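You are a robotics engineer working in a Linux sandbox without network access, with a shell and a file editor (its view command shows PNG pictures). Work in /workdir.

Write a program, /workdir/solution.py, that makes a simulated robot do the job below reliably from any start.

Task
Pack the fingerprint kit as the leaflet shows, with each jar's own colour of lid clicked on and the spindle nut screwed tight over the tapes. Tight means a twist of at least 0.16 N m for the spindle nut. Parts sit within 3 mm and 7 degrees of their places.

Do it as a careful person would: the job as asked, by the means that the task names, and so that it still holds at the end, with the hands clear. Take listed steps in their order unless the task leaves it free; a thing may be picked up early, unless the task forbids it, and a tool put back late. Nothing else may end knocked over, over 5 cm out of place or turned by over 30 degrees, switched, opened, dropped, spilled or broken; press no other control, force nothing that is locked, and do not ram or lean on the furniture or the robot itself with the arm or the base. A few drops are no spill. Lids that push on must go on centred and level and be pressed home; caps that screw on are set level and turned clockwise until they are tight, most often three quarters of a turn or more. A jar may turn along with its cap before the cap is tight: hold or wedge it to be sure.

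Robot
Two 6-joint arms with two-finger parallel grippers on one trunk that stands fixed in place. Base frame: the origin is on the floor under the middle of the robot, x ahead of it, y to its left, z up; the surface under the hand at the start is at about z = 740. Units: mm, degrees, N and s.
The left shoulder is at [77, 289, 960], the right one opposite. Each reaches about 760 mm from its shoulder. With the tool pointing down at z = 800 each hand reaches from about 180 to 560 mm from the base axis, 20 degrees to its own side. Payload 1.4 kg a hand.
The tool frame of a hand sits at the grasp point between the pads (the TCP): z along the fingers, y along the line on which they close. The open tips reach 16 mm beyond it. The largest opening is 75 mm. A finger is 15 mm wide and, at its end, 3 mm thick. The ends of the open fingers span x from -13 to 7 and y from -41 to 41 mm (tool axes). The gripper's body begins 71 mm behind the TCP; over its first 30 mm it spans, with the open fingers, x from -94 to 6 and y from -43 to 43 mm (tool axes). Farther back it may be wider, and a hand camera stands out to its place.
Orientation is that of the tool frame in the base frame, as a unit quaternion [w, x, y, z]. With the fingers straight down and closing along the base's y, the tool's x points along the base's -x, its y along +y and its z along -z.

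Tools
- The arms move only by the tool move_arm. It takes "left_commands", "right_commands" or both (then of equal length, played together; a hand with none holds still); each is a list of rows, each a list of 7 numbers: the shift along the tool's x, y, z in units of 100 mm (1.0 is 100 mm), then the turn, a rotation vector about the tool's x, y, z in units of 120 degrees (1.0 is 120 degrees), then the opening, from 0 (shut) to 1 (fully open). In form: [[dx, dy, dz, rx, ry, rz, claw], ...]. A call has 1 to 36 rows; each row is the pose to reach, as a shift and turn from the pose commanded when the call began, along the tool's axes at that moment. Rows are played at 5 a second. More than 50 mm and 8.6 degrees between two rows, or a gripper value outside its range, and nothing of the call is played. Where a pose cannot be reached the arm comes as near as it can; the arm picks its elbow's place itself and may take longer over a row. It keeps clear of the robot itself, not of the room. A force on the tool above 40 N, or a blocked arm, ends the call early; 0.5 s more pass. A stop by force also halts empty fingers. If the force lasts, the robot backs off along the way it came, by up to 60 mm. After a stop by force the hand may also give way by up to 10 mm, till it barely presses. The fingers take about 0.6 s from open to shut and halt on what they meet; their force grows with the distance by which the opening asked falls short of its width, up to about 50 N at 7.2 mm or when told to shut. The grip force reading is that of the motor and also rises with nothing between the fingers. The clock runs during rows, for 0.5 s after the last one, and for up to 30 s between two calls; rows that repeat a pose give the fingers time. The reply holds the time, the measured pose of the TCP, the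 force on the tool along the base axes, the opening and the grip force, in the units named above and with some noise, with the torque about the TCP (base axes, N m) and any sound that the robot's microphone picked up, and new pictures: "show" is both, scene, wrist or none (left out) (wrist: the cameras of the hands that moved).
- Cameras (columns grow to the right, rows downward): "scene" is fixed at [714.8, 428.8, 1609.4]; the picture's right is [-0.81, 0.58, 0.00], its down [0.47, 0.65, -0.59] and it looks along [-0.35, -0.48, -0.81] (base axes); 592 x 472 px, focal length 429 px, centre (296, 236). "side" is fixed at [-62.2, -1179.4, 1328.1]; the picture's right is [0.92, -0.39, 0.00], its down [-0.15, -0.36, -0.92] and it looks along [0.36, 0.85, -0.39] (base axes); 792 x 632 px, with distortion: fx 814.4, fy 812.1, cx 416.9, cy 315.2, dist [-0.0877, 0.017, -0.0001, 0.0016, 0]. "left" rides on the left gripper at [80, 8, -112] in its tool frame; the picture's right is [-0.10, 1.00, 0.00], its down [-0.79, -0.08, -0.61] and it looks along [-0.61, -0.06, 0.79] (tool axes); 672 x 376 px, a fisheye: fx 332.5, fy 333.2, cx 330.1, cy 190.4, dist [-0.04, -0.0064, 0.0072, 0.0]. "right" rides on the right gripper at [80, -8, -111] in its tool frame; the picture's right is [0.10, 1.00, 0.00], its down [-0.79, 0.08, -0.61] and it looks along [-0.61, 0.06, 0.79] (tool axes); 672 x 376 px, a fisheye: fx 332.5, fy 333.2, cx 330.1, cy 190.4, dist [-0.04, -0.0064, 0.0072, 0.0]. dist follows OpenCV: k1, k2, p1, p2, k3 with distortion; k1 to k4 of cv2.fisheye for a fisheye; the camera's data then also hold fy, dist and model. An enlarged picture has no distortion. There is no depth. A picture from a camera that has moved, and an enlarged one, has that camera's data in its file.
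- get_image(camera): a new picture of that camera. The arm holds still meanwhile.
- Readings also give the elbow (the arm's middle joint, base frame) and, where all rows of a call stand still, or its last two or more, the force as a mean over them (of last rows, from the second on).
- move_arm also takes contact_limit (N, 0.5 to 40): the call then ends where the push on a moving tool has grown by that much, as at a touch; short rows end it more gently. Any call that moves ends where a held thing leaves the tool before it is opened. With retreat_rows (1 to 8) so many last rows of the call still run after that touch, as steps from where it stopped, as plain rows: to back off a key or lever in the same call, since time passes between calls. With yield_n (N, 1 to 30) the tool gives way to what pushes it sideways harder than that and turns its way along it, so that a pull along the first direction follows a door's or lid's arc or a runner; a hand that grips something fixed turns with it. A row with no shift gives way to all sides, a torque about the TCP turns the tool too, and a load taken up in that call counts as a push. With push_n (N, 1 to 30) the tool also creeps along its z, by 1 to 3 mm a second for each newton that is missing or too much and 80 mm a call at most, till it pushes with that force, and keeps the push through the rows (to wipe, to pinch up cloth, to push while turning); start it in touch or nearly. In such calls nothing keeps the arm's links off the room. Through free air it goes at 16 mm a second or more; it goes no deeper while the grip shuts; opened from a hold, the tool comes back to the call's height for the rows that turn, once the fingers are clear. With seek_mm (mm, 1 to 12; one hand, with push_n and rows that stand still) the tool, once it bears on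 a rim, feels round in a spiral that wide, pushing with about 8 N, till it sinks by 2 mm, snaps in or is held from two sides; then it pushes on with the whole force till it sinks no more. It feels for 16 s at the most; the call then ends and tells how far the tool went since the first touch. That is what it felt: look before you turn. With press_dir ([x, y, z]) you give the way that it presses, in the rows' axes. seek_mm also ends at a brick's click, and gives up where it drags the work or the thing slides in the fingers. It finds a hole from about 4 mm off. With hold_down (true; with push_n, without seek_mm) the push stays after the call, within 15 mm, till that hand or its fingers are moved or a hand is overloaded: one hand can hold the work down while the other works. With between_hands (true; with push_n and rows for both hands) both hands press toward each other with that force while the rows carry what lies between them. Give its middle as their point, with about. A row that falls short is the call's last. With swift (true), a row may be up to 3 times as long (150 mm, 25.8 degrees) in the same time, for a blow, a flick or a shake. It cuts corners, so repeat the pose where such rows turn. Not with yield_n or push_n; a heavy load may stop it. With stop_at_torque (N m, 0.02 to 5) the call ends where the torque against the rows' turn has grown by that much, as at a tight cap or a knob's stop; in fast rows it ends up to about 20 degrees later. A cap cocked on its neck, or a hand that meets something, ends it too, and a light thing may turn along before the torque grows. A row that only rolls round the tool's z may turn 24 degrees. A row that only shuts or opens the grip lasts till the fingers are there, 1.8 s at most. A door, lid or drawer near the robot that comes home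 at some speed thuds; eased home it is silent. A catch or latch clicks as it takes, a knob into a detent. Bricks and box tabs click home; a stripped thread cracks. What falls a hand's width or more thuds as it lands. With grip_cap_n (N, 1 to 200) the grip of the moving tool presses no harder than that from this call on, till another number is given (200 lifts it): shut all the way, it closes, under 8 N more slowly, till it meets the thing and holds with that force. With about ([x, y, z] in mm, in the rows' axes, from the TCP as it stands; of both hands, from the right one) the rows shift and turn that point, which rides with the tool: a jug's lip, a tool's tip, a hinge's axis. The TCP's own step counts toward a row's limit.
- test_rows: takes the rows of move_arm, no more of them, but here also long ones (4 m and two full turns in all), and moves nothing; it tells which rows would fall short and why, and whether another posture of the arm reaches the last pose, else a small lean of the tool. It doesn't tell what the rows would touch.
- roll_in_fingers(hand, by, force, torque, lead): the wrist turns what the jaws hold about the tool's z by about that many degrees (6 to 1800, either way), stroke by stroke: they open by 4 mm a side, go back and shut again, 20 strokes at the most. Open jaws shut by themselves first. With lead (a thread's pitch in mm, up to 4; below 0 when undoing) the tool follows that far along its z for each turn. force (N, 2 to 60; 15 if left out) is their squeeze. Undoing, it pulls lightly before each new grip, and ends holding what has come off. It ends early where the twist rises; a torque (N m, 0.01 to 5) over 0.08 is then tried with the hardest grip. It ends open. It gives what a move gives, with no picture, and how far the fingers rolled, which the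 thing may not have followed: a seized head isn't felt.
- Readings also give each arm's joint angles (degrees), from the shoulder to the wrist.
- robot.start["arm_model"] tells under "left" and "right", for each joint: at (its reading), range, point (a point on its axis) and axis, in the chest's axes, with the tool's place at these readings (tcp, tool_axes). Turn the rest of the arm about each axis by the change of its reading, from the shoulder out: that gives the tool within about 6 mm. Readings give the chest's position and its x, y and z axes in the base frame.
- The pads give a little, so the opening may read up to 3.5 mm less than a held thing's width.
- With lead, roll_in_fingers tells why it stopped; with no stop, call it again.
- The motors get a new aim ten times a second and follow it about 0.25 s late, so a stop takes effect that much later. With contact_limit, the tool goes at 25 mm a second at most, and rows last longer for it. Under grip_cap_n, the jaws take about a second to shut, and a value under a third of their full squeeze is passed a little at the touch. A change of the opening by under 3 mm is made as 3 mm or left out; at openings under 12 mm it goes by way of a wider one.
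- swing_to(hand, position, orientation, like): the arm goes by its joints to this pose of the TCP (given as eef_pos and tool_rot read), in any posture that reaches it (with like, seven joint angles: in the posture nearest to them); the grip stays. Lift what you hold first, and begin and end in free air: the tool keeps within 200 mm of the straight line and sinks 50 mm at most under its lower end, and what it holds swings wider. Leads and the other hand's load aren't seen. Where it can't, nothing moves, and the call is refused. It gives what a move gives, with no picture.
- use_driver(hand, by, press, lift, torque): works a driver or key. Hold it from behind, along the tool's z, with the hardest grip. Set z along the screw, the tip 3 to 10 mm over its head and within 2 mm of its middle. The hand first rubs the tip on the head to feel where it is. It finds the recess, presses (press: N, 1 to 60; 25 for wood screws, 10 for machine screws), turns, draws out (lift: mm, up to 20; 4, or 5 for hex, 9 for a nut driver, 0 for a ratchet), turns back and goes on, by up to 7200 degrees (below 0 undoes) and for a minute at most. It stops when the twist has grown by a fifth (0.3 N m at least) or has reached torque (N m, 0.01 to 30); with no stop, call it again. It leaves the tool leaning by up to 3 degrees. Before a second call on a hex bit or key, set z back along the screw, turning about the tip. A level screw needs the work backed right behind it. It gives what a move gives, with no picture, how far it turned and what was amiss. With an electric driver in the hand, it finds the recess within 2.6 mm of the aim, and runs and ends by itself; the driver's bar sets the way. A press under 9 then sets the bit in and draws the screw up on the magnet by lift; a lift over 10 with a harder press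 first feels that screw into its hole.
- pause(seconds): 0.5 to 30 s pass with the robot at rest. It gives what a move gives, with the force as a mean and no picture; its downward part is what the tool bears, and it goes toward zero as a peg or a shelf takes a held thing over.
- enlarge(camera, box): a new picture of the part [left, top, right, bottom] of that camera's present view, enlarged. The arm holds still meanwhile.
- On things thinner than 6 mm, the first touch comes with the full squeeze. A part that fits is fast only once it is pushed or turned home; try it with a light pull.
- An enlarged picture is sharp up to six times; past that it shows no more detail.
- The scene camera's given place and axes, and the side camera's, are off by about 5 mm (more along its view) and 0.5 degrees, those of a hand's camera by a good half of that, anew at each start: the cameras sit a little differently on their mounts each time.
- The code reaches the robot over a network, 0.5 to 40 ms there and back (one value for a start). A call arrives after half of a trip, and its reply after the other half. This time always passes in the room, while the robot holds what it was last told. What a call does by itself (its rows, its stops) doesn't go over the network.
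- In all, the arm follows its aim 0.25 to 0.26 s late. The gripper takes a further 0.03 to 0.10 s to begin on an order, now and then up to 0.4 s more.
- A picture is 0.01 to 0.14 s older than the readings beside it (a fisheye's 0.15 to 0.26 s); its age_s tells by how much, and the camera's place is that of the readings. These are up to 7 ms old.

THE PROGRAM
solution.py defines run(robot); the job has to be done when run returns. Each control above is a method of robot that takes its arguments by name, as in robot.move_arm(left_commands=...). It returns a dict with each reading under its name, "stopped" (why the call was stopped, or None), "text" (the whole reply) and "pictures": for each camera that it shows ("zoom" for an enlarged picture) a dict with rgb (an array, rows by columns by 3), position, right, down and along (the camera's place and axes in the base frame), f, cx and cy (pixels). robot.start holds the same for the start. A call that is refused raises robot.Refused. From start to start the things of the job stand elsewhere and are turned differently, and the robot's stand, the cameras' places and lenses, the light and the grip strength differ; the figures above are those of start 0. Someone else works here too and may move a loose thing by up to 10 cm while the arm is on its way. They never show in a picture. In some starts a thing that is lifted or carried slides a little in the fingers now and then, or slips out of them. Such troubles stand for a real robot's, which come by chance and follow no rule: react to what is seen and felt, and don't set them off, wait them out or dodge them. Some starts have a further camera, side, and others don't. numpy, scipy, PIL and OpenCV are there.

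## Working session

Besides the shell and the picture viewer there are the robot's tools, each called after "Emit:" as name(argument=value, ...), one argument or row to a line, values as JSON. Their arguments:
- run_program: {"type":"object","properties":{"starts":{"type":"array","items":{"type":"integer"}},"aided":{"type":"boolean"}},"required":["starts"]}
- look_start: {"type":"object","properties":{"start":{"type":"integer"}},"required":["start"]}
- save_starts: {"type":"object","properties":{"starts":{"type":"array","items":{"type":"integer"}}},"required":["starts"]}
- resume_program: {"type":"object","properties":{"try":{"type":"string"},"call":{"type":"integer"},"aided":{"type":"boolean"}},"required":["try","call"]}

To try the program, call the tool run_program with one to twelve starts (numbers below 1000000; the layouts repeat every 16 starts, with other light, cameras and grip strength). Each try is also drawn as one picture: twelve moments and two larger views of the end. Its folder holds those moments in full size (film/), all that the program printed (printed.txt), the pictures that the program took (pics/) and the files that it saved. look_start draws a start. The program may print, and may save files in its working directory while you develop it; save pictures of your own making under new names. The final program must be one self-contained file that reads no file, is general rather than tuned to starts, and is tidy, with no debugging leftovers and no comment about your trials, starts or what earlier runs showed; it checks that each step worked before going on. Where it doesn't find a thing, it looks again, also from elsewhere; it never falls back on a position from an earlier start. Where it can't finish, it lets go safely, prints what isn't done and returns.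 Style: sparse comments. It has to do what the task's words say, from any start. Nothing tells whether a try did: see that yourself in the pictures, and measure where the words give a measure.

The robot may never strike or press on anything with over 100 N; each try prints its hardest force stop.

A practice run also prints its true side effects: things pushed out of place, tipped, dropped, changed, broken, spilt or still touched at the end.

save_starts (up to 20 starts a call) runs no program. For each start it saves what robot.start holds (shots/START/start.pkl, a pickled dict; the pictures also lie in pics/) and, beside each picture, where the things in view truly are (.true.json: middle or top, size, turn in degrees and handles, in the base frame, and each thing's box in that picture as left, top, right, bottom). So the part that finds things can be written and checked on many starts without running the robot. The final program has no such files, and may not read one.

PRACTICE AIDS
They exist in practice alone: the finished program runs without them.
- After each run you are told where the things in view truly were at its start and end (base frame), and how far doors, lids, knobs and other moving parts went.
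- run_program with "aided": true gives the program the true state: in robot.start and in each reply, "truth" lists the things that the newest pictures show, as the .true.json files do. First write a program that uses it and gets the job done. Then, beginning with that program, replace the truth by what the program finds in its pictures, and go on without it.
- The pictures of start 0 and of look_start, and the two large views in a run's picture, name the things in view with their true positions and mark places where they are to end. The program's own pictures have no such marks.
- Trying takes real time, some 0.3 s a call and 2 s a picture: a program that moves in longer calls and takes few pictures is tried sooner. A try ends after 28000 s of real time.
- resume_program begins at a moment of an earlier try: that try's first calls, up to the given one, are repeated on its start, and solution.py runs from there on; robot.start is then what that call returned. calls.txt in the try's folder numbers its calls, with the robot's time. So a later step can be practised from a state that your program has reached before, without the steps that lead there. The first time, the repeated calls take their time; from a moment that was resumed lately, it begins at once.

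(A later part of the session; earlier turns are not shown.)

```bash
cd /workdir && ls && wc -l src/*.py
```

```text
base.py
cal1.pkl
cal2.py
cal3.py
calls.py
cam.py
det0.pkl
det8.pkl
drift.py
ed.py
ent.py
exp.py
exp_a.py
exp_cal.py
exp_nut.py
exp_nut2.py
exp_nut3.py
exp_nut4.py
exp_res.py
exp_servo.py
fingerG.npy
fitprof.py
inhand.py
ins.sh
lay.py
lg.sh
log.txt
mk.sh
mm.py
mont.py
mz.py
off.py
offl.py
old
pics
pt.sh
rim.py
runs
sh.py
shots
slips.py
solution.py
src
st.py
start0
surv.py
t.py
t10.py
t11.py
t12.py
t13.py
t14.py
t15.py
t16.py
t17.py
t18.py
t19.py
t2.py
t20.py
t21.py
t22.py
t23.py
t24.py
t25.py
t26.py
t27.py
t28.py
t29.py
t3.py
t30.py
t31.py
t32.py
t33.py
t34.py
t35.py
t36.py
t37.py
t38.py
t39.py
t4.py
t5.py
t6.py
t7.py
t8.py
t9.py
v
  209 src/a_geom.py
  164 src/b_shapes.py
  171 src/c1_track.py
  101 src/c2_detect.py
  235 src/d_arm.py
  229 src/e_world.py
  150 src/f_survey.py
  166 src/g_plan.py
  330 src/h_job.py
 1755 total
```

```bash
cd /workdir && cat src/a_geom.py src/b_shapes.py
```

```text
"""Packs the fingerprint kit. Units are mm, degrees, N and s; poses are 4x4 matrices."""
from collections import namedtuple
from contextlib import suppress

import cv2
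import numpy as np
from numpy.linalg import norm
from scipy.optimize import linear_sum_assignment
from scipy.spatial.transform import Rotation

TABLE, DECK = 740.0, 774.0
SIDES = {'left': 1, 'right': -1}
X, Y, Z = np.eye(3)


class Failure(Exception):
    pass
import time, pickle, os  #DBG
np.set_printoptions(suppress=True, precision=2, linewidth=220)  #DBG
def log(*a):  #DBG
    with open('log.txt', 'a') as f: print(*['%.2f' % v if isinstance(v, (float, np.floating)) else v for v in a], file=f)  #DBG


# ---------------------------------------------------------------- geometry

def unit(v):
    return v / np.maximum(norm(v, axis=-1, keepdims=True), 1e-9)


def rotation(vector):
    v = np.radians(vector)
    angle = norm(v, axis=-1)[..., None, None]
    k = np.cross(np.eye(3), v[..., None, :])
    return np.eye(3) + np.sinc(angle / np.pi) * k + 0.5 * np.sinc(angle / (2 * np.pi)) ** 2 * (k @ k)


def pose(position=(0, 0, 0), turn=np.eye(3)):
    position = np.asarray(position, float)
    T = np.zeros(np.broadcast_shapes(position.shape[:-1], turn.shape[:-2]) + (4, 4))
    T[..., :3, :3], T[..., :3, 3], T[..., 3, 3] = turn, position, 1
    return T


def spin(axis, angle):
    return pose(turn=rotation(np.multiply.outer(angle, axis)))


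def inverse(T):
    back = np.swapaxes(T[..., :3, :3], -1, -2)
    return pose(-(back @ T[..., :3, 3:])[..., 0], back)


def from_twist(d):
    return pose(d[..., :3], rotation(d[..., 3:]))


def to_twist(T):
    turn = Rotation.from_matrix(T[..., :3, :3].reshape(-1, 3, 3)).as_rotvec(degrees=True)
    return np.concatenate([T[..., :3, 3], turn.reshape(T.shape[:-2] + (3,))], -1)


def apply(T, points):
    return points @ np.swapaxes(T[..., :3, :3], -1, -2) + T[..., None, :3, 3]


def moved(T, spheres):
    points = apply(T, spheres[:, :3])
    return np.concatenate([points, np.broadcast_to(spheres[:, 3:], points.shape[:-1] + (1,))], -1)


def locus(T, point):
    return T[:3, :3] @ point + T[:3, 3]


def raised(T, height):
    return pose(np.multiply.outer(height, Z)) @ T


def yaw_of(T):
    return np.degrees(np.arctan2(T[..., 1, 0], T[..., 0, 0]))


def lean_of(T):
    return np.degrees(np.arccos(np.clip(T[..., 2, 2], -1, 1)))


def wrap(angle, period=360):
    return (angle + period / 2) % period - period / 2


def circle(count):
    angle = (np.arange(count) + 0.5) * 2 * np.pi / count
    return np.stack([np.cos(angle), np.sin(angle), 0 * angle], -1)


def between(a, b, count):
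    return np.add(a, np.multiply.outer((np.arange(count) + 0.5) / count, np.subtract(b, a)))


def easing(count):
    pace = np.cumsum(np.minimum(1, 0.4 * np.minimum(np.arange(count) + 1, count - np.arange(count))))
    return pace / pace[-1]


def grid(*axes):
    return np.stack(np.meshgrid(*axes, indexing='ij'), -1).reshape(-1, len(axes)).astype(float)


# ---------------------------------------------------------------- kinematics

DOWN = pose(turn=np.diag([-1.0, 1.0, -1.0]))
JOINT_POINTS = np.array([(0, 0, 0), (20, 0, 0), (20, 0, 264), (265, 0, 324), (265, 0, 250), (265, 0, 250)], float)
JOINT_ZERO = np.array([0, 0, 90, 90, 90, 0], float)
JOINT_LOW = np.array([-110, -60, 17, -87, 15, -117], float)
JOINT_HIGH = np.array([110, 110, 165, 87, 165, 117], float)


def tool_pose(position, heading, pitch):
    """Fingers down, leaning towards the heading by the pitch, and closing along a level line."""
    return pose(position) @ spin(Z, heading) @ spin(-Y, pitch) @ DOWN


def shoulder(side):
    return np.array([60.0, 300.0 * side, 960.0])


def joint_axes(side):
    return np.array([-side * Z, Y, Y, Y, side * X, side * Z])


def links(side, q):
    """The frames of the six links, each at its joint, and that of the tool."""
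    turns = rotation((q - JOINT_ZERO)[..., None] * joint_axes(side))
    frames, T = [], pose(shoulder(side))
    for i, offset in enumerate(np.diff(JOINT_POINTS, axis=0, prepend=0)):
        T = T @ pose(offset, turns[..., i, :, :])
        frames.append(T)
    return frames + [T @ pose([-44, 0, -166.3]) @ DOWN]


def forward(side, q):
    return links(side, q)[-1]


def jacobian(side, q):
    """Columns: the tool's shift and turn, in base axes, for one radian of each joint."""
    *frames, tool = links(side, q)
    axes = np.array([T[:3, :3] @ axis for T, axis in zip(frames, joint_axes(side))])
    return np.vstack([np.cross(axes, tool[:3, 3] - np.array(frames)[:, :3, 3]).T, axes.T])


def backward(side, T):
    """Joint angles for tool poses; NaN where the arm is too short."""
    wrist = T[..., :3, 3] - 166.3 * T[..., :3, 2] - 44 * T[..., :3, 0] - shoulder(side)
    swing = np.arctan2(wrist[..., 1], wrist[..., 0])
    R = spin(-Z, np.degrees(swing)) @ T @ DOWN
    tip = np.arctan2(R[..., 0, 2], R[..., 2, 2])
    out = np.hypot(wrist[..., 0], wrist[..., 1]) - 20 + 74 * np.sin(tip)
    up = wrist[..., 2] + 74 * np.cos(tip)
    upper, lower = 264, np.hypot(245, 60)
    cosine = (out ** 2 + up ** 2 - upper ** 2 - lower ** 2) / (2 * upper * lower)
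    bend = np.arccos(np.where(abs(cosine) <= 1, cosine, np.nan))
    q2 = np.arctan2(out, up) - np.arctan2(lower * np.sin(bend), upper + lower * np.cos(bend))
    q3 = bend + np.arctan2(60, 245)
    q5 = np.pi / 2 - side * np.arcsin(np.clip(R[..., 1, 2], -1, 1))
    q6 = side * np.arctan2(R[..., 1, 0], R[..., 1, 1])
    return np.degrees(np.stack([-side * swing, q2, q3, tip - q2 - q3 + np.pi, q5, q6], -1))


def slack(q):
    """Degrees to the nearest joint limit; negative where the pose is out of reach."""
    return np.nan_to_num(np.minimum(q - JOINT_LOW, JOINT_HIGH - q).min(-1), nan=-99)


# ---------------------------------------------------------------- pictures

class Picture:
    def __init__(self, data):
        self.rgb = data['rgb']
        self.size = np.array(self.rgb.shape[1::-1])
        u, _, vt = np.linalg.svd(np.array([data['right'], data['down'], data['along']], float).T)
        self.nominal = pose(data['position'], u @ vt)
        self.focal = np.array([data['f'], data.get('fy', data['f'])], float)
        self.centre = np.array([data['cx'], data['cy']]) - 0.5
        self.fisheye = data.get('model') == 'fisheye'
        self.dist = np.resize(np.r_[data.get('dist', []), np.zeros(5)], 5)
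        self.linear = cv2.GaussianBlur((self.rgb.astype(np.float32) / 100) ** 1.8, (0, 0), 0.7)

    def project(self, points):
        xy, depth, k = points[..., :2], points[..., 2:], self.dist
        if self.fisheye:
            angle = np.arctan2(norm(xy, axis=-1, keepdims=True), depth)
            m = unit(xy) * angle * np.polyval([k[3], k[2], k[1], k[0], 1], angle ** 2)
        else:
            m = np.clip(xy / np.maximum(depth, 1e-3), -3, 3)
            r2 = np.minimum((m ** 2).sum(-1, keepdims=True), 1.5)
            skew = 2 * m * (m @ k[[3, 2]])[..., None] + r2 * k[[3, 2]]
            m = m * np.polyval([k[4], k[1], k[0], 1], r2) + skew
        return m * self.focal + self.centre

    def holds(self, pixels, margin=3):
        return ((pixels > margin) & (pixels < self.size - 1 - margin)).all(-1)


def sample(image, pixels):
    flat = pixels.reshape(-1, 2).astype(np.float32)
    rows = np.resize(flat, (len(flat) // 1024 + 1, 1024, 2))
    values = cv2.remap(image, rows, None, cv2.INTER_LINEAR, borderMode=cv2.BORDER_REPLICATE)
    return values.reshape((-1,) + image.shape[2:])[:len(flat)].reshape(pixels.shape[:-1] + image.shape[2:])
from a_geom import *
#MAIN


# ---------------------------------------------------------------- shapes

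class Shape:
    """Edges for fitting to pictures, and upright boxes and cylinders for occlusion and collision."""

    def __init__(self):
        self.edges = np.zeros((0, 3, 3))  # point, tangent, direction towards the darker side (or zero)
        self.rods = np.zeros((0, 11))     # point on the axis, axis, free side (or zero), radius, taper
        self.solids = np.zeros((0, 7))    # centre, half sizes, round or not
        self.cores = np.zeros((0, 7))

    def line(self, a, b, spacing=4, dark=(0, 0, 0)):
        points = between(a, b, int(norm(np.subtract(b, a)) / spacing) + 1)
        rows = np.stack(np.broadcast_arrays(points, unit(np.subtract(b, a, dtype=float)), dark), 1)
        self.edges = np.vstack([self.edges, rows])
        return self

    def ring(self, radius, z, at=(0, 0), dark=False):
        out = circle(int(12 + 1.4 * radius))
        rows = np.stack([radius * out + [*at, z], np.cross(Z, out), -out * dark], 1)
        self.edges = np.vstack([self.edges, rows])
        return self

    def rod(self, a, b, r0, r1, free=(0, 0, 0)):
        length = norm(np.subtract(b, a))
        ends = [[*end, *np.subtract(b, a) / length, *free, radius, (r1 - r0) / length] for end, radius in ((a, r0), (b, r1))]
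        self.rods = np.vstack([self.rods, between(*ends, int(length / 3) + 1)])
        return self

    def solid(self, centre, half, is_round=False, core=None):
        self.solids = np.vstack([self.solids, [*centre, *half, is_round]])
        if core is not None:
            self.cores = np.vstack([self.cores, [*centre, *np.subtract(core, 0.3), is_round]])
        return self

    def lathe(self, profile, rings, at=(0, 0)):
        for (r0, z0), (r1, z1) in zip(profile, profile[1:]):
            if z1 - z0 > 3:
                self.rod((*at, z0), (*at, z1), r0, r1)
            if z1 > z0:
                wide, slim, half = max(r0, r1), min(r0, r1), (z1 - z0) / 2
                self.solid((*at, z0 + half), (wide, wide, half), True, (slim, slim, half + 0.25))
        for radius, z in rings:
            self.ring(radius, z, at)
        return self

    def box(self, low, high, bevel=0.0, spacing=4):
        low, high = np.add(low, bevel), np.subtract(high, bevel)
        corners = grid(*zip(low, high))
        for i, j in grid(range(8), range(8)).astype(int):
            if i < j and (corners[i] != corners[j]).sum() == 1:
                step = 2 * unit(corners[j] - corners[i])
                if bevel:
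                    free = unit(np.sign((corners[i] + corners[j] - low - high).round(3)))
                    self.rod(corners[i] + step, corners[j] - step, bevel, bevel, free)
                else:
                    self.line(corners[i] + step, corners[j] - step, spacing)
        half = (high - low) / 2
        return self.solid(low + half, half + bevel, core=half + 0.7 * bevel)

    @property
    def spheres(self):
        return np.vstack([np.pad(self.edges[::3, 0], ((0, 0), (0, 1))), self.rods[::3, [0, 1, 2, 9]]])

    def outline(self, eye):
        centre, axis, free, radius, taper = np.hsplit(self.rods, [3, 6, 9, 10])
        along = ((eye - centre) * axis).sum(1, keepdims=True)
        across = eye - centre - along * axis
        cosine = (radius + taper * along) / np.maximum(norm(across, axis=1, keepdims=True), 1e-6)
        rows = [self.edges]
        for sign in (1, -1):
            out = cosine * unit(across) + sign * np.sqrt(np.maximum(1 - cosine ** 2, 0)) * np.cross(axis, unit(across))
            exists = (abs(cosine[:, 0]) < 1) & (((out - 0.7 * free) * free).sum(1) >= 0)
            rows.append(np.stack([centre + radius * out, axis + taper * out, 0 * out], 1)[exists])
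        rows = np.vstack(rows)
        return rows[~Solids([(pose(), self.cores)]).hide(eye, rows[:, 0])]


class Solids:
    def __init__(self, groups):
        groups = [(T, rows) for T, rows in groups if len(rows)]
        self.frames = np.vstack([np.zeros((0, 4, 4))] + [T @ pose(rows[:, :3]) for T, rows in groups])
        rows = np.vstack([np.zeros((0, 7))] + [rows for _, rows in groups])
        self.half, self.is_round = rows[:, 3:6], rows[:, 6] > 0

    def hide(self, eye, points, margin=0.0):
        """Which points lie behind or inside a solid."""
        frames = inverse(self.frames)
        start = apply(frames, np.atleast_2d(eye))
        way = apply(frames, points) - start + 1e-9
        half = (self.half + [margin, margin, 0])[:, None]
        t0, t1 = (-half - start) / way, (half - start) / way
        near, far = np.minimum(t0, t1).max(-1), np.maximum(t0, t1).min(-1)
        a, b = (way[..., :2] ** 2).sum(-1), (way * start)[..., :2].sum(-1)
        root = np.sqrt(np.maximum(b * b - a * ((start[..., :2] ** 2).sum(-1) - half[..., 0] ** 2), 0))
        near = np.where(self.is_round[:, None], np.maximum(near, (-b - root) / a), near)
        far = np.where(self.is_round[:, None], np.minimum(far, (-b + root) / a), far)
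        return ((near < far) & (near < 1) & (far > 0)).any(0)

    def distance(self, points, limit=60.0):
        flat = points.reshape(-1, 3)
        best = np.full(len(flat), float(limit))
        for T, half, is_round in zip(self.frames, self.half, self.is_round):
            near = np.flatnonzero((abs(flat - T[:3, 3]) < abs(T[:3, :3]) @ half + limit).all(1))
            local = abs((flat[near] - T[:3, 3]) @ T[:3, :3])
            if is_round:
                local[:, 0], local[:, 1] = np.hypot(local[:, 0], local[:, 1]), -1e3
            gap = local - half
            best[near] = np.minimum(best[near], norm(np.maximum(gap, 0), axis=1) + np.minimum(gap.max(1), 0))
        return best.reshape(points.shape[:-1])


def caddy_shape():
    shape = Shape().box((-170, -80, TABLE - DECK), (170, 80, 0), spacing=7)
    shape.edges = shape.edges[shape.edges[:, 0, 2] > TABLE - DECK + 1]
    for x, radius in ((-140, 6.75), (-98, 6.75), (-56, 6.75), (-5, 12.75), (53, 19.75)):
        shape.ring(radius, 0, (x, 42), dark=True)
    shape.ring(27, 0, (-125, -40), dark=True).ring(27, 0, (-60, -40)).ring(27, 0, (5, -40))
    shape.ring(22.8, 0, (-60, -40), dark=True)
    for x, sign in grid((66, 104, 142), (1, -1)):
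        shape.line((x + sign * 8.75, -67, 0), (x + sign * 8.75, -13, 0), dark=-sign * X)
        shape.line((x - 7, sign * 28.75 - 40, 0), (x + 7, sign * 28.75 - 40, 0), dark=-sign * Y)
    return shape.lathe([(12, 0), (12, 47), (9, 50), (3, 50), (3, 61.3), (2.3, 62)], [(12, 47), (9, 50), (2.3, 62)], (125, 40))


def finger_shape(opening):
    outer = [(6.5, 2.5, 13.3), (6.9, 3.6, 5.9), (6.7, 5.2, -3.2), (7.1, 6.8, -13), (7.7, 8.9, -19.5), (7.8, 12.5, -28.4),
             (8.2, 19.7, -46.4)]
    inner = [(-1.8, 0, 15.8), (-4.7, -0.2, 14.8), (-12.3, -0.2, 7), (-17.7, -0.1, 0.9), (-27, 0.4, -9.6), (-41.3, 1.4, -25.7)]
    slices = [(-8, 3, 11, 16), (-15, 4, 4, 11), (-24, 5.5, -6, 4), (-37, 9, -20, -6), (-55, 16, -38, -20), (-94, 23, -71, -38)]
    shape = Shape().solid((-42, 0, -86), (52, 45, 15))
    for sign in (1, -1):
        for line in (outer, inner) if opening > 30 else (outer,):
            points = np.add(line, opening / 2 * Y) * [1, sign, 1]
                shape.line(a, b, 2.5)
        for back, thick, low, high in slices:
            centre = ((back + 7.5) / 2, sign * (opening + thick) / 2, (low + high) / 2)
            shape.solid(centre, ((7.5 - back) / 2, thick / 2, (high - low) / 2))
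    return shape


CADDY = caddy_shape()
JAR = Shape().lathe([(21, 0), (21, 36), (18, 36), (18, 45), (17, 46)], [(21, 1.5), (21, 23), (21, 35.7), (18, 45), (15.9, 46)])
LID = Shape().lathe([(22.4, 0), (22.4, 13), (21, 15)], [(22.4, 0), (21, 15)])
CARD = Shape().box((-8, -28, 0), (8, 28, 66), bevel=1.3)
INK = Shape().box((-8, -27.6, 0), (8, 27.6, 66), bevel=1.3)
TAPE = Shape().lathe([(27, 0), (27, 24)], [(27, 0), (27, 24), (14.7, 24), (12.9, 24)])
NUT = Shape().lathe([(18, 0), (18, 16), (16, 18)], [(18, 0), (16, 18)])
TORCH = Shape().lathe([(11.9, 0), (11.9, 62), (14.4, 68), (14.4, 86)], [(11.9, 1), (14.4, 86), (12, 86)])
LOUPE = Shape().lathe([(19, 0), (19, 26), (16, 29), (16, 44)], [(19, 1.4), (19, 26), (16, 44), (12.9, 44)])
BRUSH = Shape().lathe([(6, 0), (6, 82), (6.5, 82), (6.5, 98), (7, 98), (9.5, 113), (12, 128), (12, 128.2), (8, 134)],
                      [(6, 1), (6.5, 82), (7, 98), (12, 128), (8, 134)])
WAND = Shape().lathe([(6, 0), (6, 82), (7.9, 82), (7.9, 101), (7, 102)], [(6, 1), (7.9, 82), (7, 102)])
BRUSH_RACK = Shape().box((-80, -25, 0), (80, 25, 26))
CARD_RACK = Shape().box((-75, -40, 0), (75, 40, 20))
LEAFLET = Shape().box((0, -109, 0), (2, 311, 300), spacing=12).box((-0.2, -73, 11), (0, 73, 80), spacing=7)
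LEAFLET.solid((60, 101, 150), (58, 200, 150))
FURNITURE = Shape().solid((500, 0, TABLE - 50), (600, 1500, 50)).solid((40, 0, 830), (120, 430, 30))
FURNITURE.solid((0, 0, 1200), (45, 45, 400), True).solid((60, 300, 920), (50, 50, 70), True).solid((60, -300, 920), (50, 50, 70), True)
```

```bash
cd /workdir && cat src/c1_track.py src/c2_detect.py
```

```text
from b_shapes import *
#MAIN


# ---------------------------------------------------------------- fitting shapes to pictures

STEP = 1e-3
NUDGES = from_twist(np.vstack([np.zeros(6), STEP * np.eye(6)]))


def image_edges(picture, T, rows):
    """Pixels of the edge points and their normals, which point to the darker side where that is known."""
    points = rows[:, 0]
    pixels, ahead, aside = picture.project(apply(T, np.stack([points, points + 0.1 * rows[:, 1], points + 0.1 * rows[:, 2]])))
    normals = unit(ahead - pixels)[:, ::-1] * [-1, 1]
    return pixels, np.where(((aside - pixels) * normals).sum(1, keepdims=True) < 0, -normals, normals)


def pixel_rates(picture, T, points):
    pixels = picture.project(apply(T @ NUDGES, points))
    return np.moveaxis(pixels[1:] - pixels[0], 0, -1) / STEP


def contrast(before, after, darkens):
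    step = before - after
    size = np.where(darkens, np.maximum(step.mean(-1), 0), norm(step, axis=-1) / 1.7)
    return size, ((before + after).mean(-1) / 2 + 0.03) ** -0.6


def find_edges(picture, pixels, normals, darkens, reach):
    """Offsets along the normals to the likeliest edges, and how strong those are."""
    offsets = np.arange(-np.ceil(reach) - 1.5, np.ceil(reach) + 1.6, 0.5)
    line = pixels[:, None] + normals[:, None] * offsets[:, None]
    aside = 1.5 * (normals[:, None, ::-1] * [-1, 1])
    values = sample(picture.linear, np.stack([line - aside, line, line + aside])).mean(0)
    size, gain = contrast(values[:, :-4], values[:, 4:], darkens[:, None])
    offsets = offsets[3:-3]
    peak = (size[:, 1:-1] >= size[:, 2:]) & (size[:, 1:-1] > size[:, :-2])
    strength = np.where(peak, (size * gain)[:, 1:-1], 0)
    j = (np.sqrt(strength) * np.exp(-(offsets / reach) ** 2)).argmax(1)
    i = np.arange(len(j))
    a, b, c = size[i, j], size[i, j + 1], size[i, j + 2]
    return offsets[j] + np.clip(0.25 * (a - c) / np.minimum(a - 2 * b + c, -1e-9), -0.5, 0.5), strength[i, j]


def best_shift(picture, pixels, normals, darkens, spread):
    """The shift in the picture, within the given covariance, that lays most edge points on edges."""
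    reach = np.minimum(3.5 * np.sqrt(np.diag(spread)), 200) + 1
    step = max(1.0, np.sqrt(reach.prod()) / 14)
    shift, score = np.zeros(2), 0
    image = picture.linear if step < 2.5 else cv2.GaussianBlur(picture.linear, (0, 0), step / 2.5)
    for step, reach, image in ((step, reach, image), (max(1.0, step / 3), np.full(2, step), picture.linear)):
        shifts = shift + grid(*[step * np.arange(-n, n + 1) for n in (reach / step).astype(int)])
        spots = pixels + shifts[:, None]
        size, gain = contrast(*sample(image, np.stack([spots - step * normals, spots + step * normals])), darkens)
        scores = (np.minimum(size * gain, 0.35) / 0.35 * picture.holds(spots)).mean(1)
        scores -= 0.006 * (shifts @ np.linalg.inv(spread + np.eye(2)) * shifts).sum(1)
        shift, score = shifts[scores.argmax()], scores.max()
    return shift, score


class Fit:
    """The pose of a shape in a picture, starting from a guess with a known covariance in the shape's frame."""

    FAINT = 0.05

    def __init__(self, picture, shape, guess, spread, others):
        self.picture, self.shape, self.guess, self.others = picture, shape, guess, others
        self.spread = spread + 1e-8 * np.eye(6)
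        self.pose, self.hits, self.count, self.share, self.surprise = guess, (), 0, 0.0, 0.0
        rows = self.visible(guess)
        self.size = len(rows)
        if len(rows) >= 12:
            self.refine(self.search(rows[::len(rows) // 120 + 1]))

    def visible(self, T):
        rows = self.shape.outline(inverse(T)[:3, 3])
        points = apply(T, rows[:, 0])
        keep = self.picture.holds(self.picture.project(points)) & (points[:, 2] > 20)
        return rows[keep][~self.others.hide(np.zeros(3), points[keep], 1.5)]

    def search(self, rows):
        rates = pixel_rates(self.picture, self.guess, rows[:, 0])
        mean_rate = rates.mean(0)
        shift_spread = mean_rate @ self.spread @ mean_rate.T
        gain = self.spread @ mean_rate.T @ np.linalg.inv(shift_spread + 0.01 * np.eye(2))
        rest = self.spread - gain @ mean_rate @ self.spread
        warp = np.sqrt(np.einsum('nai,ij,naj', rates, rest, rates) / len(rows))
        draws = np.random.default_rng(0).multivariate_normal(np.zeros(6), rest, int(min(40, warp ** 2 / 2)) + 1, check_valid='ignore')
        draws[0] = 0
        found = []
        for draw in draws:
            edges = image_edges(self.picture, self.guess @ from_twist(draw), rows)
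            shift, score = best_shift(self.picture, *edges, rows[:, 2].any(1), shift_spread)
            found.append((score, draw, edges[0] + shift))
        _, state, target = max(found, key=lambda item: item[0])
        for _ in range(2):
            state = state + gain @ (target - image_edges(self.picture, self.guess @ from_twist(state), rows)[0]).mean(0)
        self.reach = np.clip(2 + 1.5 * warp, 3, 12)
        return state

    def refine(self, state):
        prior = np.linalg.inv(self.spread)
        for reach in np.geomspace(self.reach, 2, 3 + int(self.reach / 3)):
            T = self.guess @ from_twist(state)
            rows = self.visible(T)
            if len(rows) < 12:
                return
            pixels, normals = image_edges(self.picture, T, rows)
            offsets, strength = find_edges(self.picture, pixels, normals, rows[:, 2].any(1), reach)
            rates = np.einsum('na,nai->ni', normals, pixel_rates(self.picture, T, rows[:, 0]))
            noise = np.hypot(0.25, 0.1 * norm(rates[:, :3], axis=1))
            trust = np.clip(strength / self.FAINT - 0.7, 0, 1) * min(1, 40 / len(rows)) / noise ** 2
            step = np.zeros(6)
            for scale in (reach / 2, reach / 3, reach / 4, reach / 4):
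                weights = trust / (1 + ((offsets - rates @ step) / np.maximum(scale, 1.3 * noise)) ** 2) ** 1.5
                self.information = rates.T @ (weights[:, None] * rates)
                step = np.linalg.solve(self.information + prior, rates.T @ (weights * offsets) - prior @ state)
            state = to_twist(from_twist(state) @ from_twist(step))
        misses = offsets - rates @ step
        self.pose, self.pull = self.guess @ from_twist(state), rates.T @ (weights * misses)
        self.rows, self.hits = rows, (abs(misses) < 2.5 * noise) & (strength > self.FAINT)
        self.count, self.share = self.hits.sum(), self.hits.mean()
        self.surprise = np.sqrt(state @ prior @ state)

    @property
    def score(self):
        return len(self.hits) * (self.share - 0.4)


class Belief:
    """One Gaussian over the errors of the arms and cameras and the poses of all things."""

    def __init__(self):
        self.mean, self.cov = np.zeros(0), np.zeros((0, 0))

    def add(self, sigma):
        block = slice(len(self.mean), len(self.mean) + len(sigma))
        self.mean, self.cov = np.pad(self.mean, (0, len(sigma))), np.pad(self.cov, (0, len(sigma)))
        self.fade(block, 0, sigma)
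        return block

    def fade(self, block, keep, sigma):
        keep = np.broadcast_to(keep, len(sigma))
        self.mean[block] *= keep
        self.cov[block] *= keep[:, None]
        self.cov[:, block] *= keep
        self.cov[block, block] += np.diag((1 - keep ** 2) * np.square(sigma))

    def loosen(self, block, sigma):
        self.cov[block, block] += np.diag(np.square(sigma))

    def linearise(self, function, origin=None):
        poses = function(self.mean + np.vstack([0 * self.mean, STEP * np.eye(len(self.mean))]))
        twists = to_twist(inverse(poses[0] if origin is None else origin) @ poses)
        return poses[0], twists[0], (twists[1:] - twists[0]).T / STEP

    def predict(self, function):
        T, _, rates = self.linearise(function)
        return T, rates @ self.cov @ rates.T

    def update(self, function, seen, information, pull=np.zeros(6)):
        start = self.mean
        for _ in range(5):
            _, miss, rates = self.linearise(function, seen)
            gain = self.cov @ rates.T @ np.linalg.inv(np.eye(6) + information @ rates @ self.cov @ rates.T)
            before, self.mean = self.mean, start + gain @ (pull - information @ (miss + rates @ (start - self.mean)))
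            if abs(rates @ (self.mean - before)).max() < 0.5:
                break
        self.cov = self.cov - gain @ information @ rates @ self.cov
        self.cov = (self.cov + self.cov.T) / 2
from c1_track import *
#MAIN


# ---------------------------------------------------------------- finding things by colour

WOOD, GLARE, GREEN, BLACK, WHITE, RED, ORANGE, BLUE, PURPLE, YELLOW, BRASS, HIDDEN = range(12)
COLOURS = np.array([  # warmth, magenta and brightness against the table's, then their spreads
    (0.02, -0.02, -0.05, 0.11, 0.05, 0.45), (-0.16, 0.01, 0.45, 0.07, 0.04, 0.3), (-0.35, -0.115, 0.3, 0.08, 0.035, 0.35),
    (-0.36, 0.02, -0.7, 0.1, 0.06, 0.5), (-0.34, -0.01, 0.7, 0.08, 0.035, 0.35), (0.5, 0.7, -0.4, 0.25, 0.2, 0.55),
    (0.56, 0.08, -0.45, 0.17, 0.09, 0.45), (-0.85, 0.04, -0.15, 0.15, 0.07, 0.4), (-0.4, 0.8, -0.9, 0.2, 0.28, 0.4),
    (0.04, -0.22, 0.6, 0.09, 0.05, 0.22), (0.35, -0.33, -0.15, 0.25, 0.1, 0.5)], np.float32)
OPPONENTS = np.array([(0.707, 0, -0.707), (0.707, -1.414, 0.707), (0.333, 0.333, 0.333)], np.float32).T
WORK_LOW, WORK_HIGH = np.array([178, -620]), np.array([800, 600])


class View:
    """A picture taken from a known place, as a map of colour names."""

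    def __init__(self, picture, place, robot_solids):
        self.picture, self.eye, self.to_camera = picture, place[:3, 3], inverse(place)
        shades = np.log(cv2.GaussianBlur(picture.rgb.astype(np.float32), (0, 0), 0.8) + 6) @ OPPONENTS
        shades -= self.table_shade(shades)
        cost = [(((shades - mean) / spread) ** 2).sum(-1) + 2 * np.log(spread.prod()) for mean, spread in COLOURS.reshape(-1, 2, 3)]
        self.names = np.pad(np.argmin(cost, 0).astype(np.uint8)[1:-1, 1:-1], 1, constant_values=HIDDEN)
        self.cover(robot_solids)

    def cover(self, solids):
        for T, half in zip(solids.frames, solids.half):
            cuts = np.linspace(-1, 1, int(half[1] / 50) + 2)
            for span in zip(cuts, cuts[1:]):
                corners = apply(self.to_camera @ T, grid((-1, 0, 1), span, (-1, 0, 1)) * (half + 4))
                if corners[:, 2].max() > 20:
                    hull = cv2.convexHull(self.picture.project(corners[corners[:, 2] > 0]).round().astype(np.int32))
                    cv2.fillConvexPoly(self.names, hull, HIDDEN)

    def table_shade(self, shades):
        pixels = self.picture.project(apply(self.to_camera, grid(range(200, 800, 6), range(-500, 550, 6), [TABLE])))
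        found = sample(shades, np.vstack([pixels[self.picture.holds(pixels)], self.picture.centre]))
        shade = np.array([0.4, -0.02, 0])
        for _ in range(4):
            weights = np.exp(-(((found - shade)[:, :2] / [0.1, 0.06]) ** 2).sum(1)) + 1e-9
            shade = weights @ found / weights.sum()
        return shade.astype(np.float32)

    def colours(self, points):
        local = apply(self.to_camera, points)
        u, v = np.moveaxis(np.clip(self.picture.project(local).round(), 0, self.picture.size - 1).astype(int), -1, 0)
        names = np.where(local[..., 2] > 20, self.names[v, u], HIDDEN)
        return names, (names != HIDDEN) * np.minimum(1, self.picture.focal[0] / norm(local, axis=-1)) ** 2


class Patch:
    """The part of a thing that has one colour, as an upright box or cylinder."""

    def __init__(self, colour, half, bottom, top, is_round=True):
        self.colour, self.centre, self.half = colour, (bottom + top) / 2 * Z, np.array([*half, (top - bottom) / 2])
        self.body = Solids([(pose(), Shape().solid(self.centre, self.half, is_round).solids)])
        self.step = np.clip(np.median(self.half) / 3, 4, 16)
        lattice = np.outer(np.arange(100), 1.22074 ** -np.arange(1, 4)) % 1
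        self.points = self.centre + (2 * lattice - 1) * (self.half + 2.5 * self.step)

    def match(self, views, poses):
        """How much more of the patch's outline has its colour than of what lies around it."""
        points, sums = apply(poses, self.points), np.zeros((2, 2, len(poses)))
        for view in views:
            names, weights = view.colours(points)
            if weights.any():
                eyes = np.repeat(apply(inverse(poses), view.eye[None]), len(self.points), 1)
                inside = self.body.hide(eyes.reshape(-1, 3), (3 * self.points - 2 * eyes).reshape(-1, 3)).reshape(names.shape)
                weights = weights * np.array([inside, ~inside])
                sums += [(weights * (names == self.colour)).sum(-1), weights.sum(-1)]
        return sums[0, 0] / (sums[1, 0] + 6) - (sums[0, 1] + 6) / (sums[1, 1] + 12)

    def spots(self, views, height, low, high, taken):
        xs, ys = np.arange(low[0], high[0], self.step), np.arange(low[1], high[1], self.step)
        spots, total, weight = grid(xs, ys, [height]), 0, 0.1
        for names, weights in (view.colours(spots) for view in views):
            total, weight = total + weights * (names == self.colour), weight + weights
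        share = (total / weight).reshape(len(xs), len(ys))
        peaks = cv2.blur(share, (3, 3)) - cv2.blur(share, (int(4 * self.half.max() / self.step) | 1,) * 2)
        order = np.argsort(-np.where(taken.distance(spots, 5) > 3, peaks.ravel(), -1))
        return spots[order[:250]]

    def search(self, views, rest, yaws, low, high, taken):
        """The likeliest poses, each the resting pose turned and shifted on the level, with their scores."""
        centre = apply(rest, self.centre[None])[0]
        spots = self.spots(views, centre[2], low, high, taken)[::1 + len(yaws) // 4]
        place = lambda rows: pose(rows[:, :3]) @ spin(Z, rows[:, 3]) @ pose(-centre) @ rest
        rows = np.array([(*spot, yaw) for spot in spots for yaw in yaws])
        scores, found = self.match(views, place(rows)), []
        while len(rows) and len(found) < 4:
            best = rows[scores.argmax()]
            apart = norm(rows[:, :2] - best[:2], axis=1) > 6 * self.step
            rows, scores = rows[apart], scores[apart]
            moves = grid(*[(-self.step, 0, self.step)] * 2, [0], (-6, 0, 6) if len(yaws) > 1 else [0])
            for scale in (1, 1, 0.5, 0.25):
                near = self.match(views, place(best + scale * moves))
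                best = best + scale * moves[near.argmax()]
            found.append((near.max() * (best[0] > WORK_LOW[0]), place(best[None])[0]))
        return sorted(found, key=lambda item: -item[0])
```

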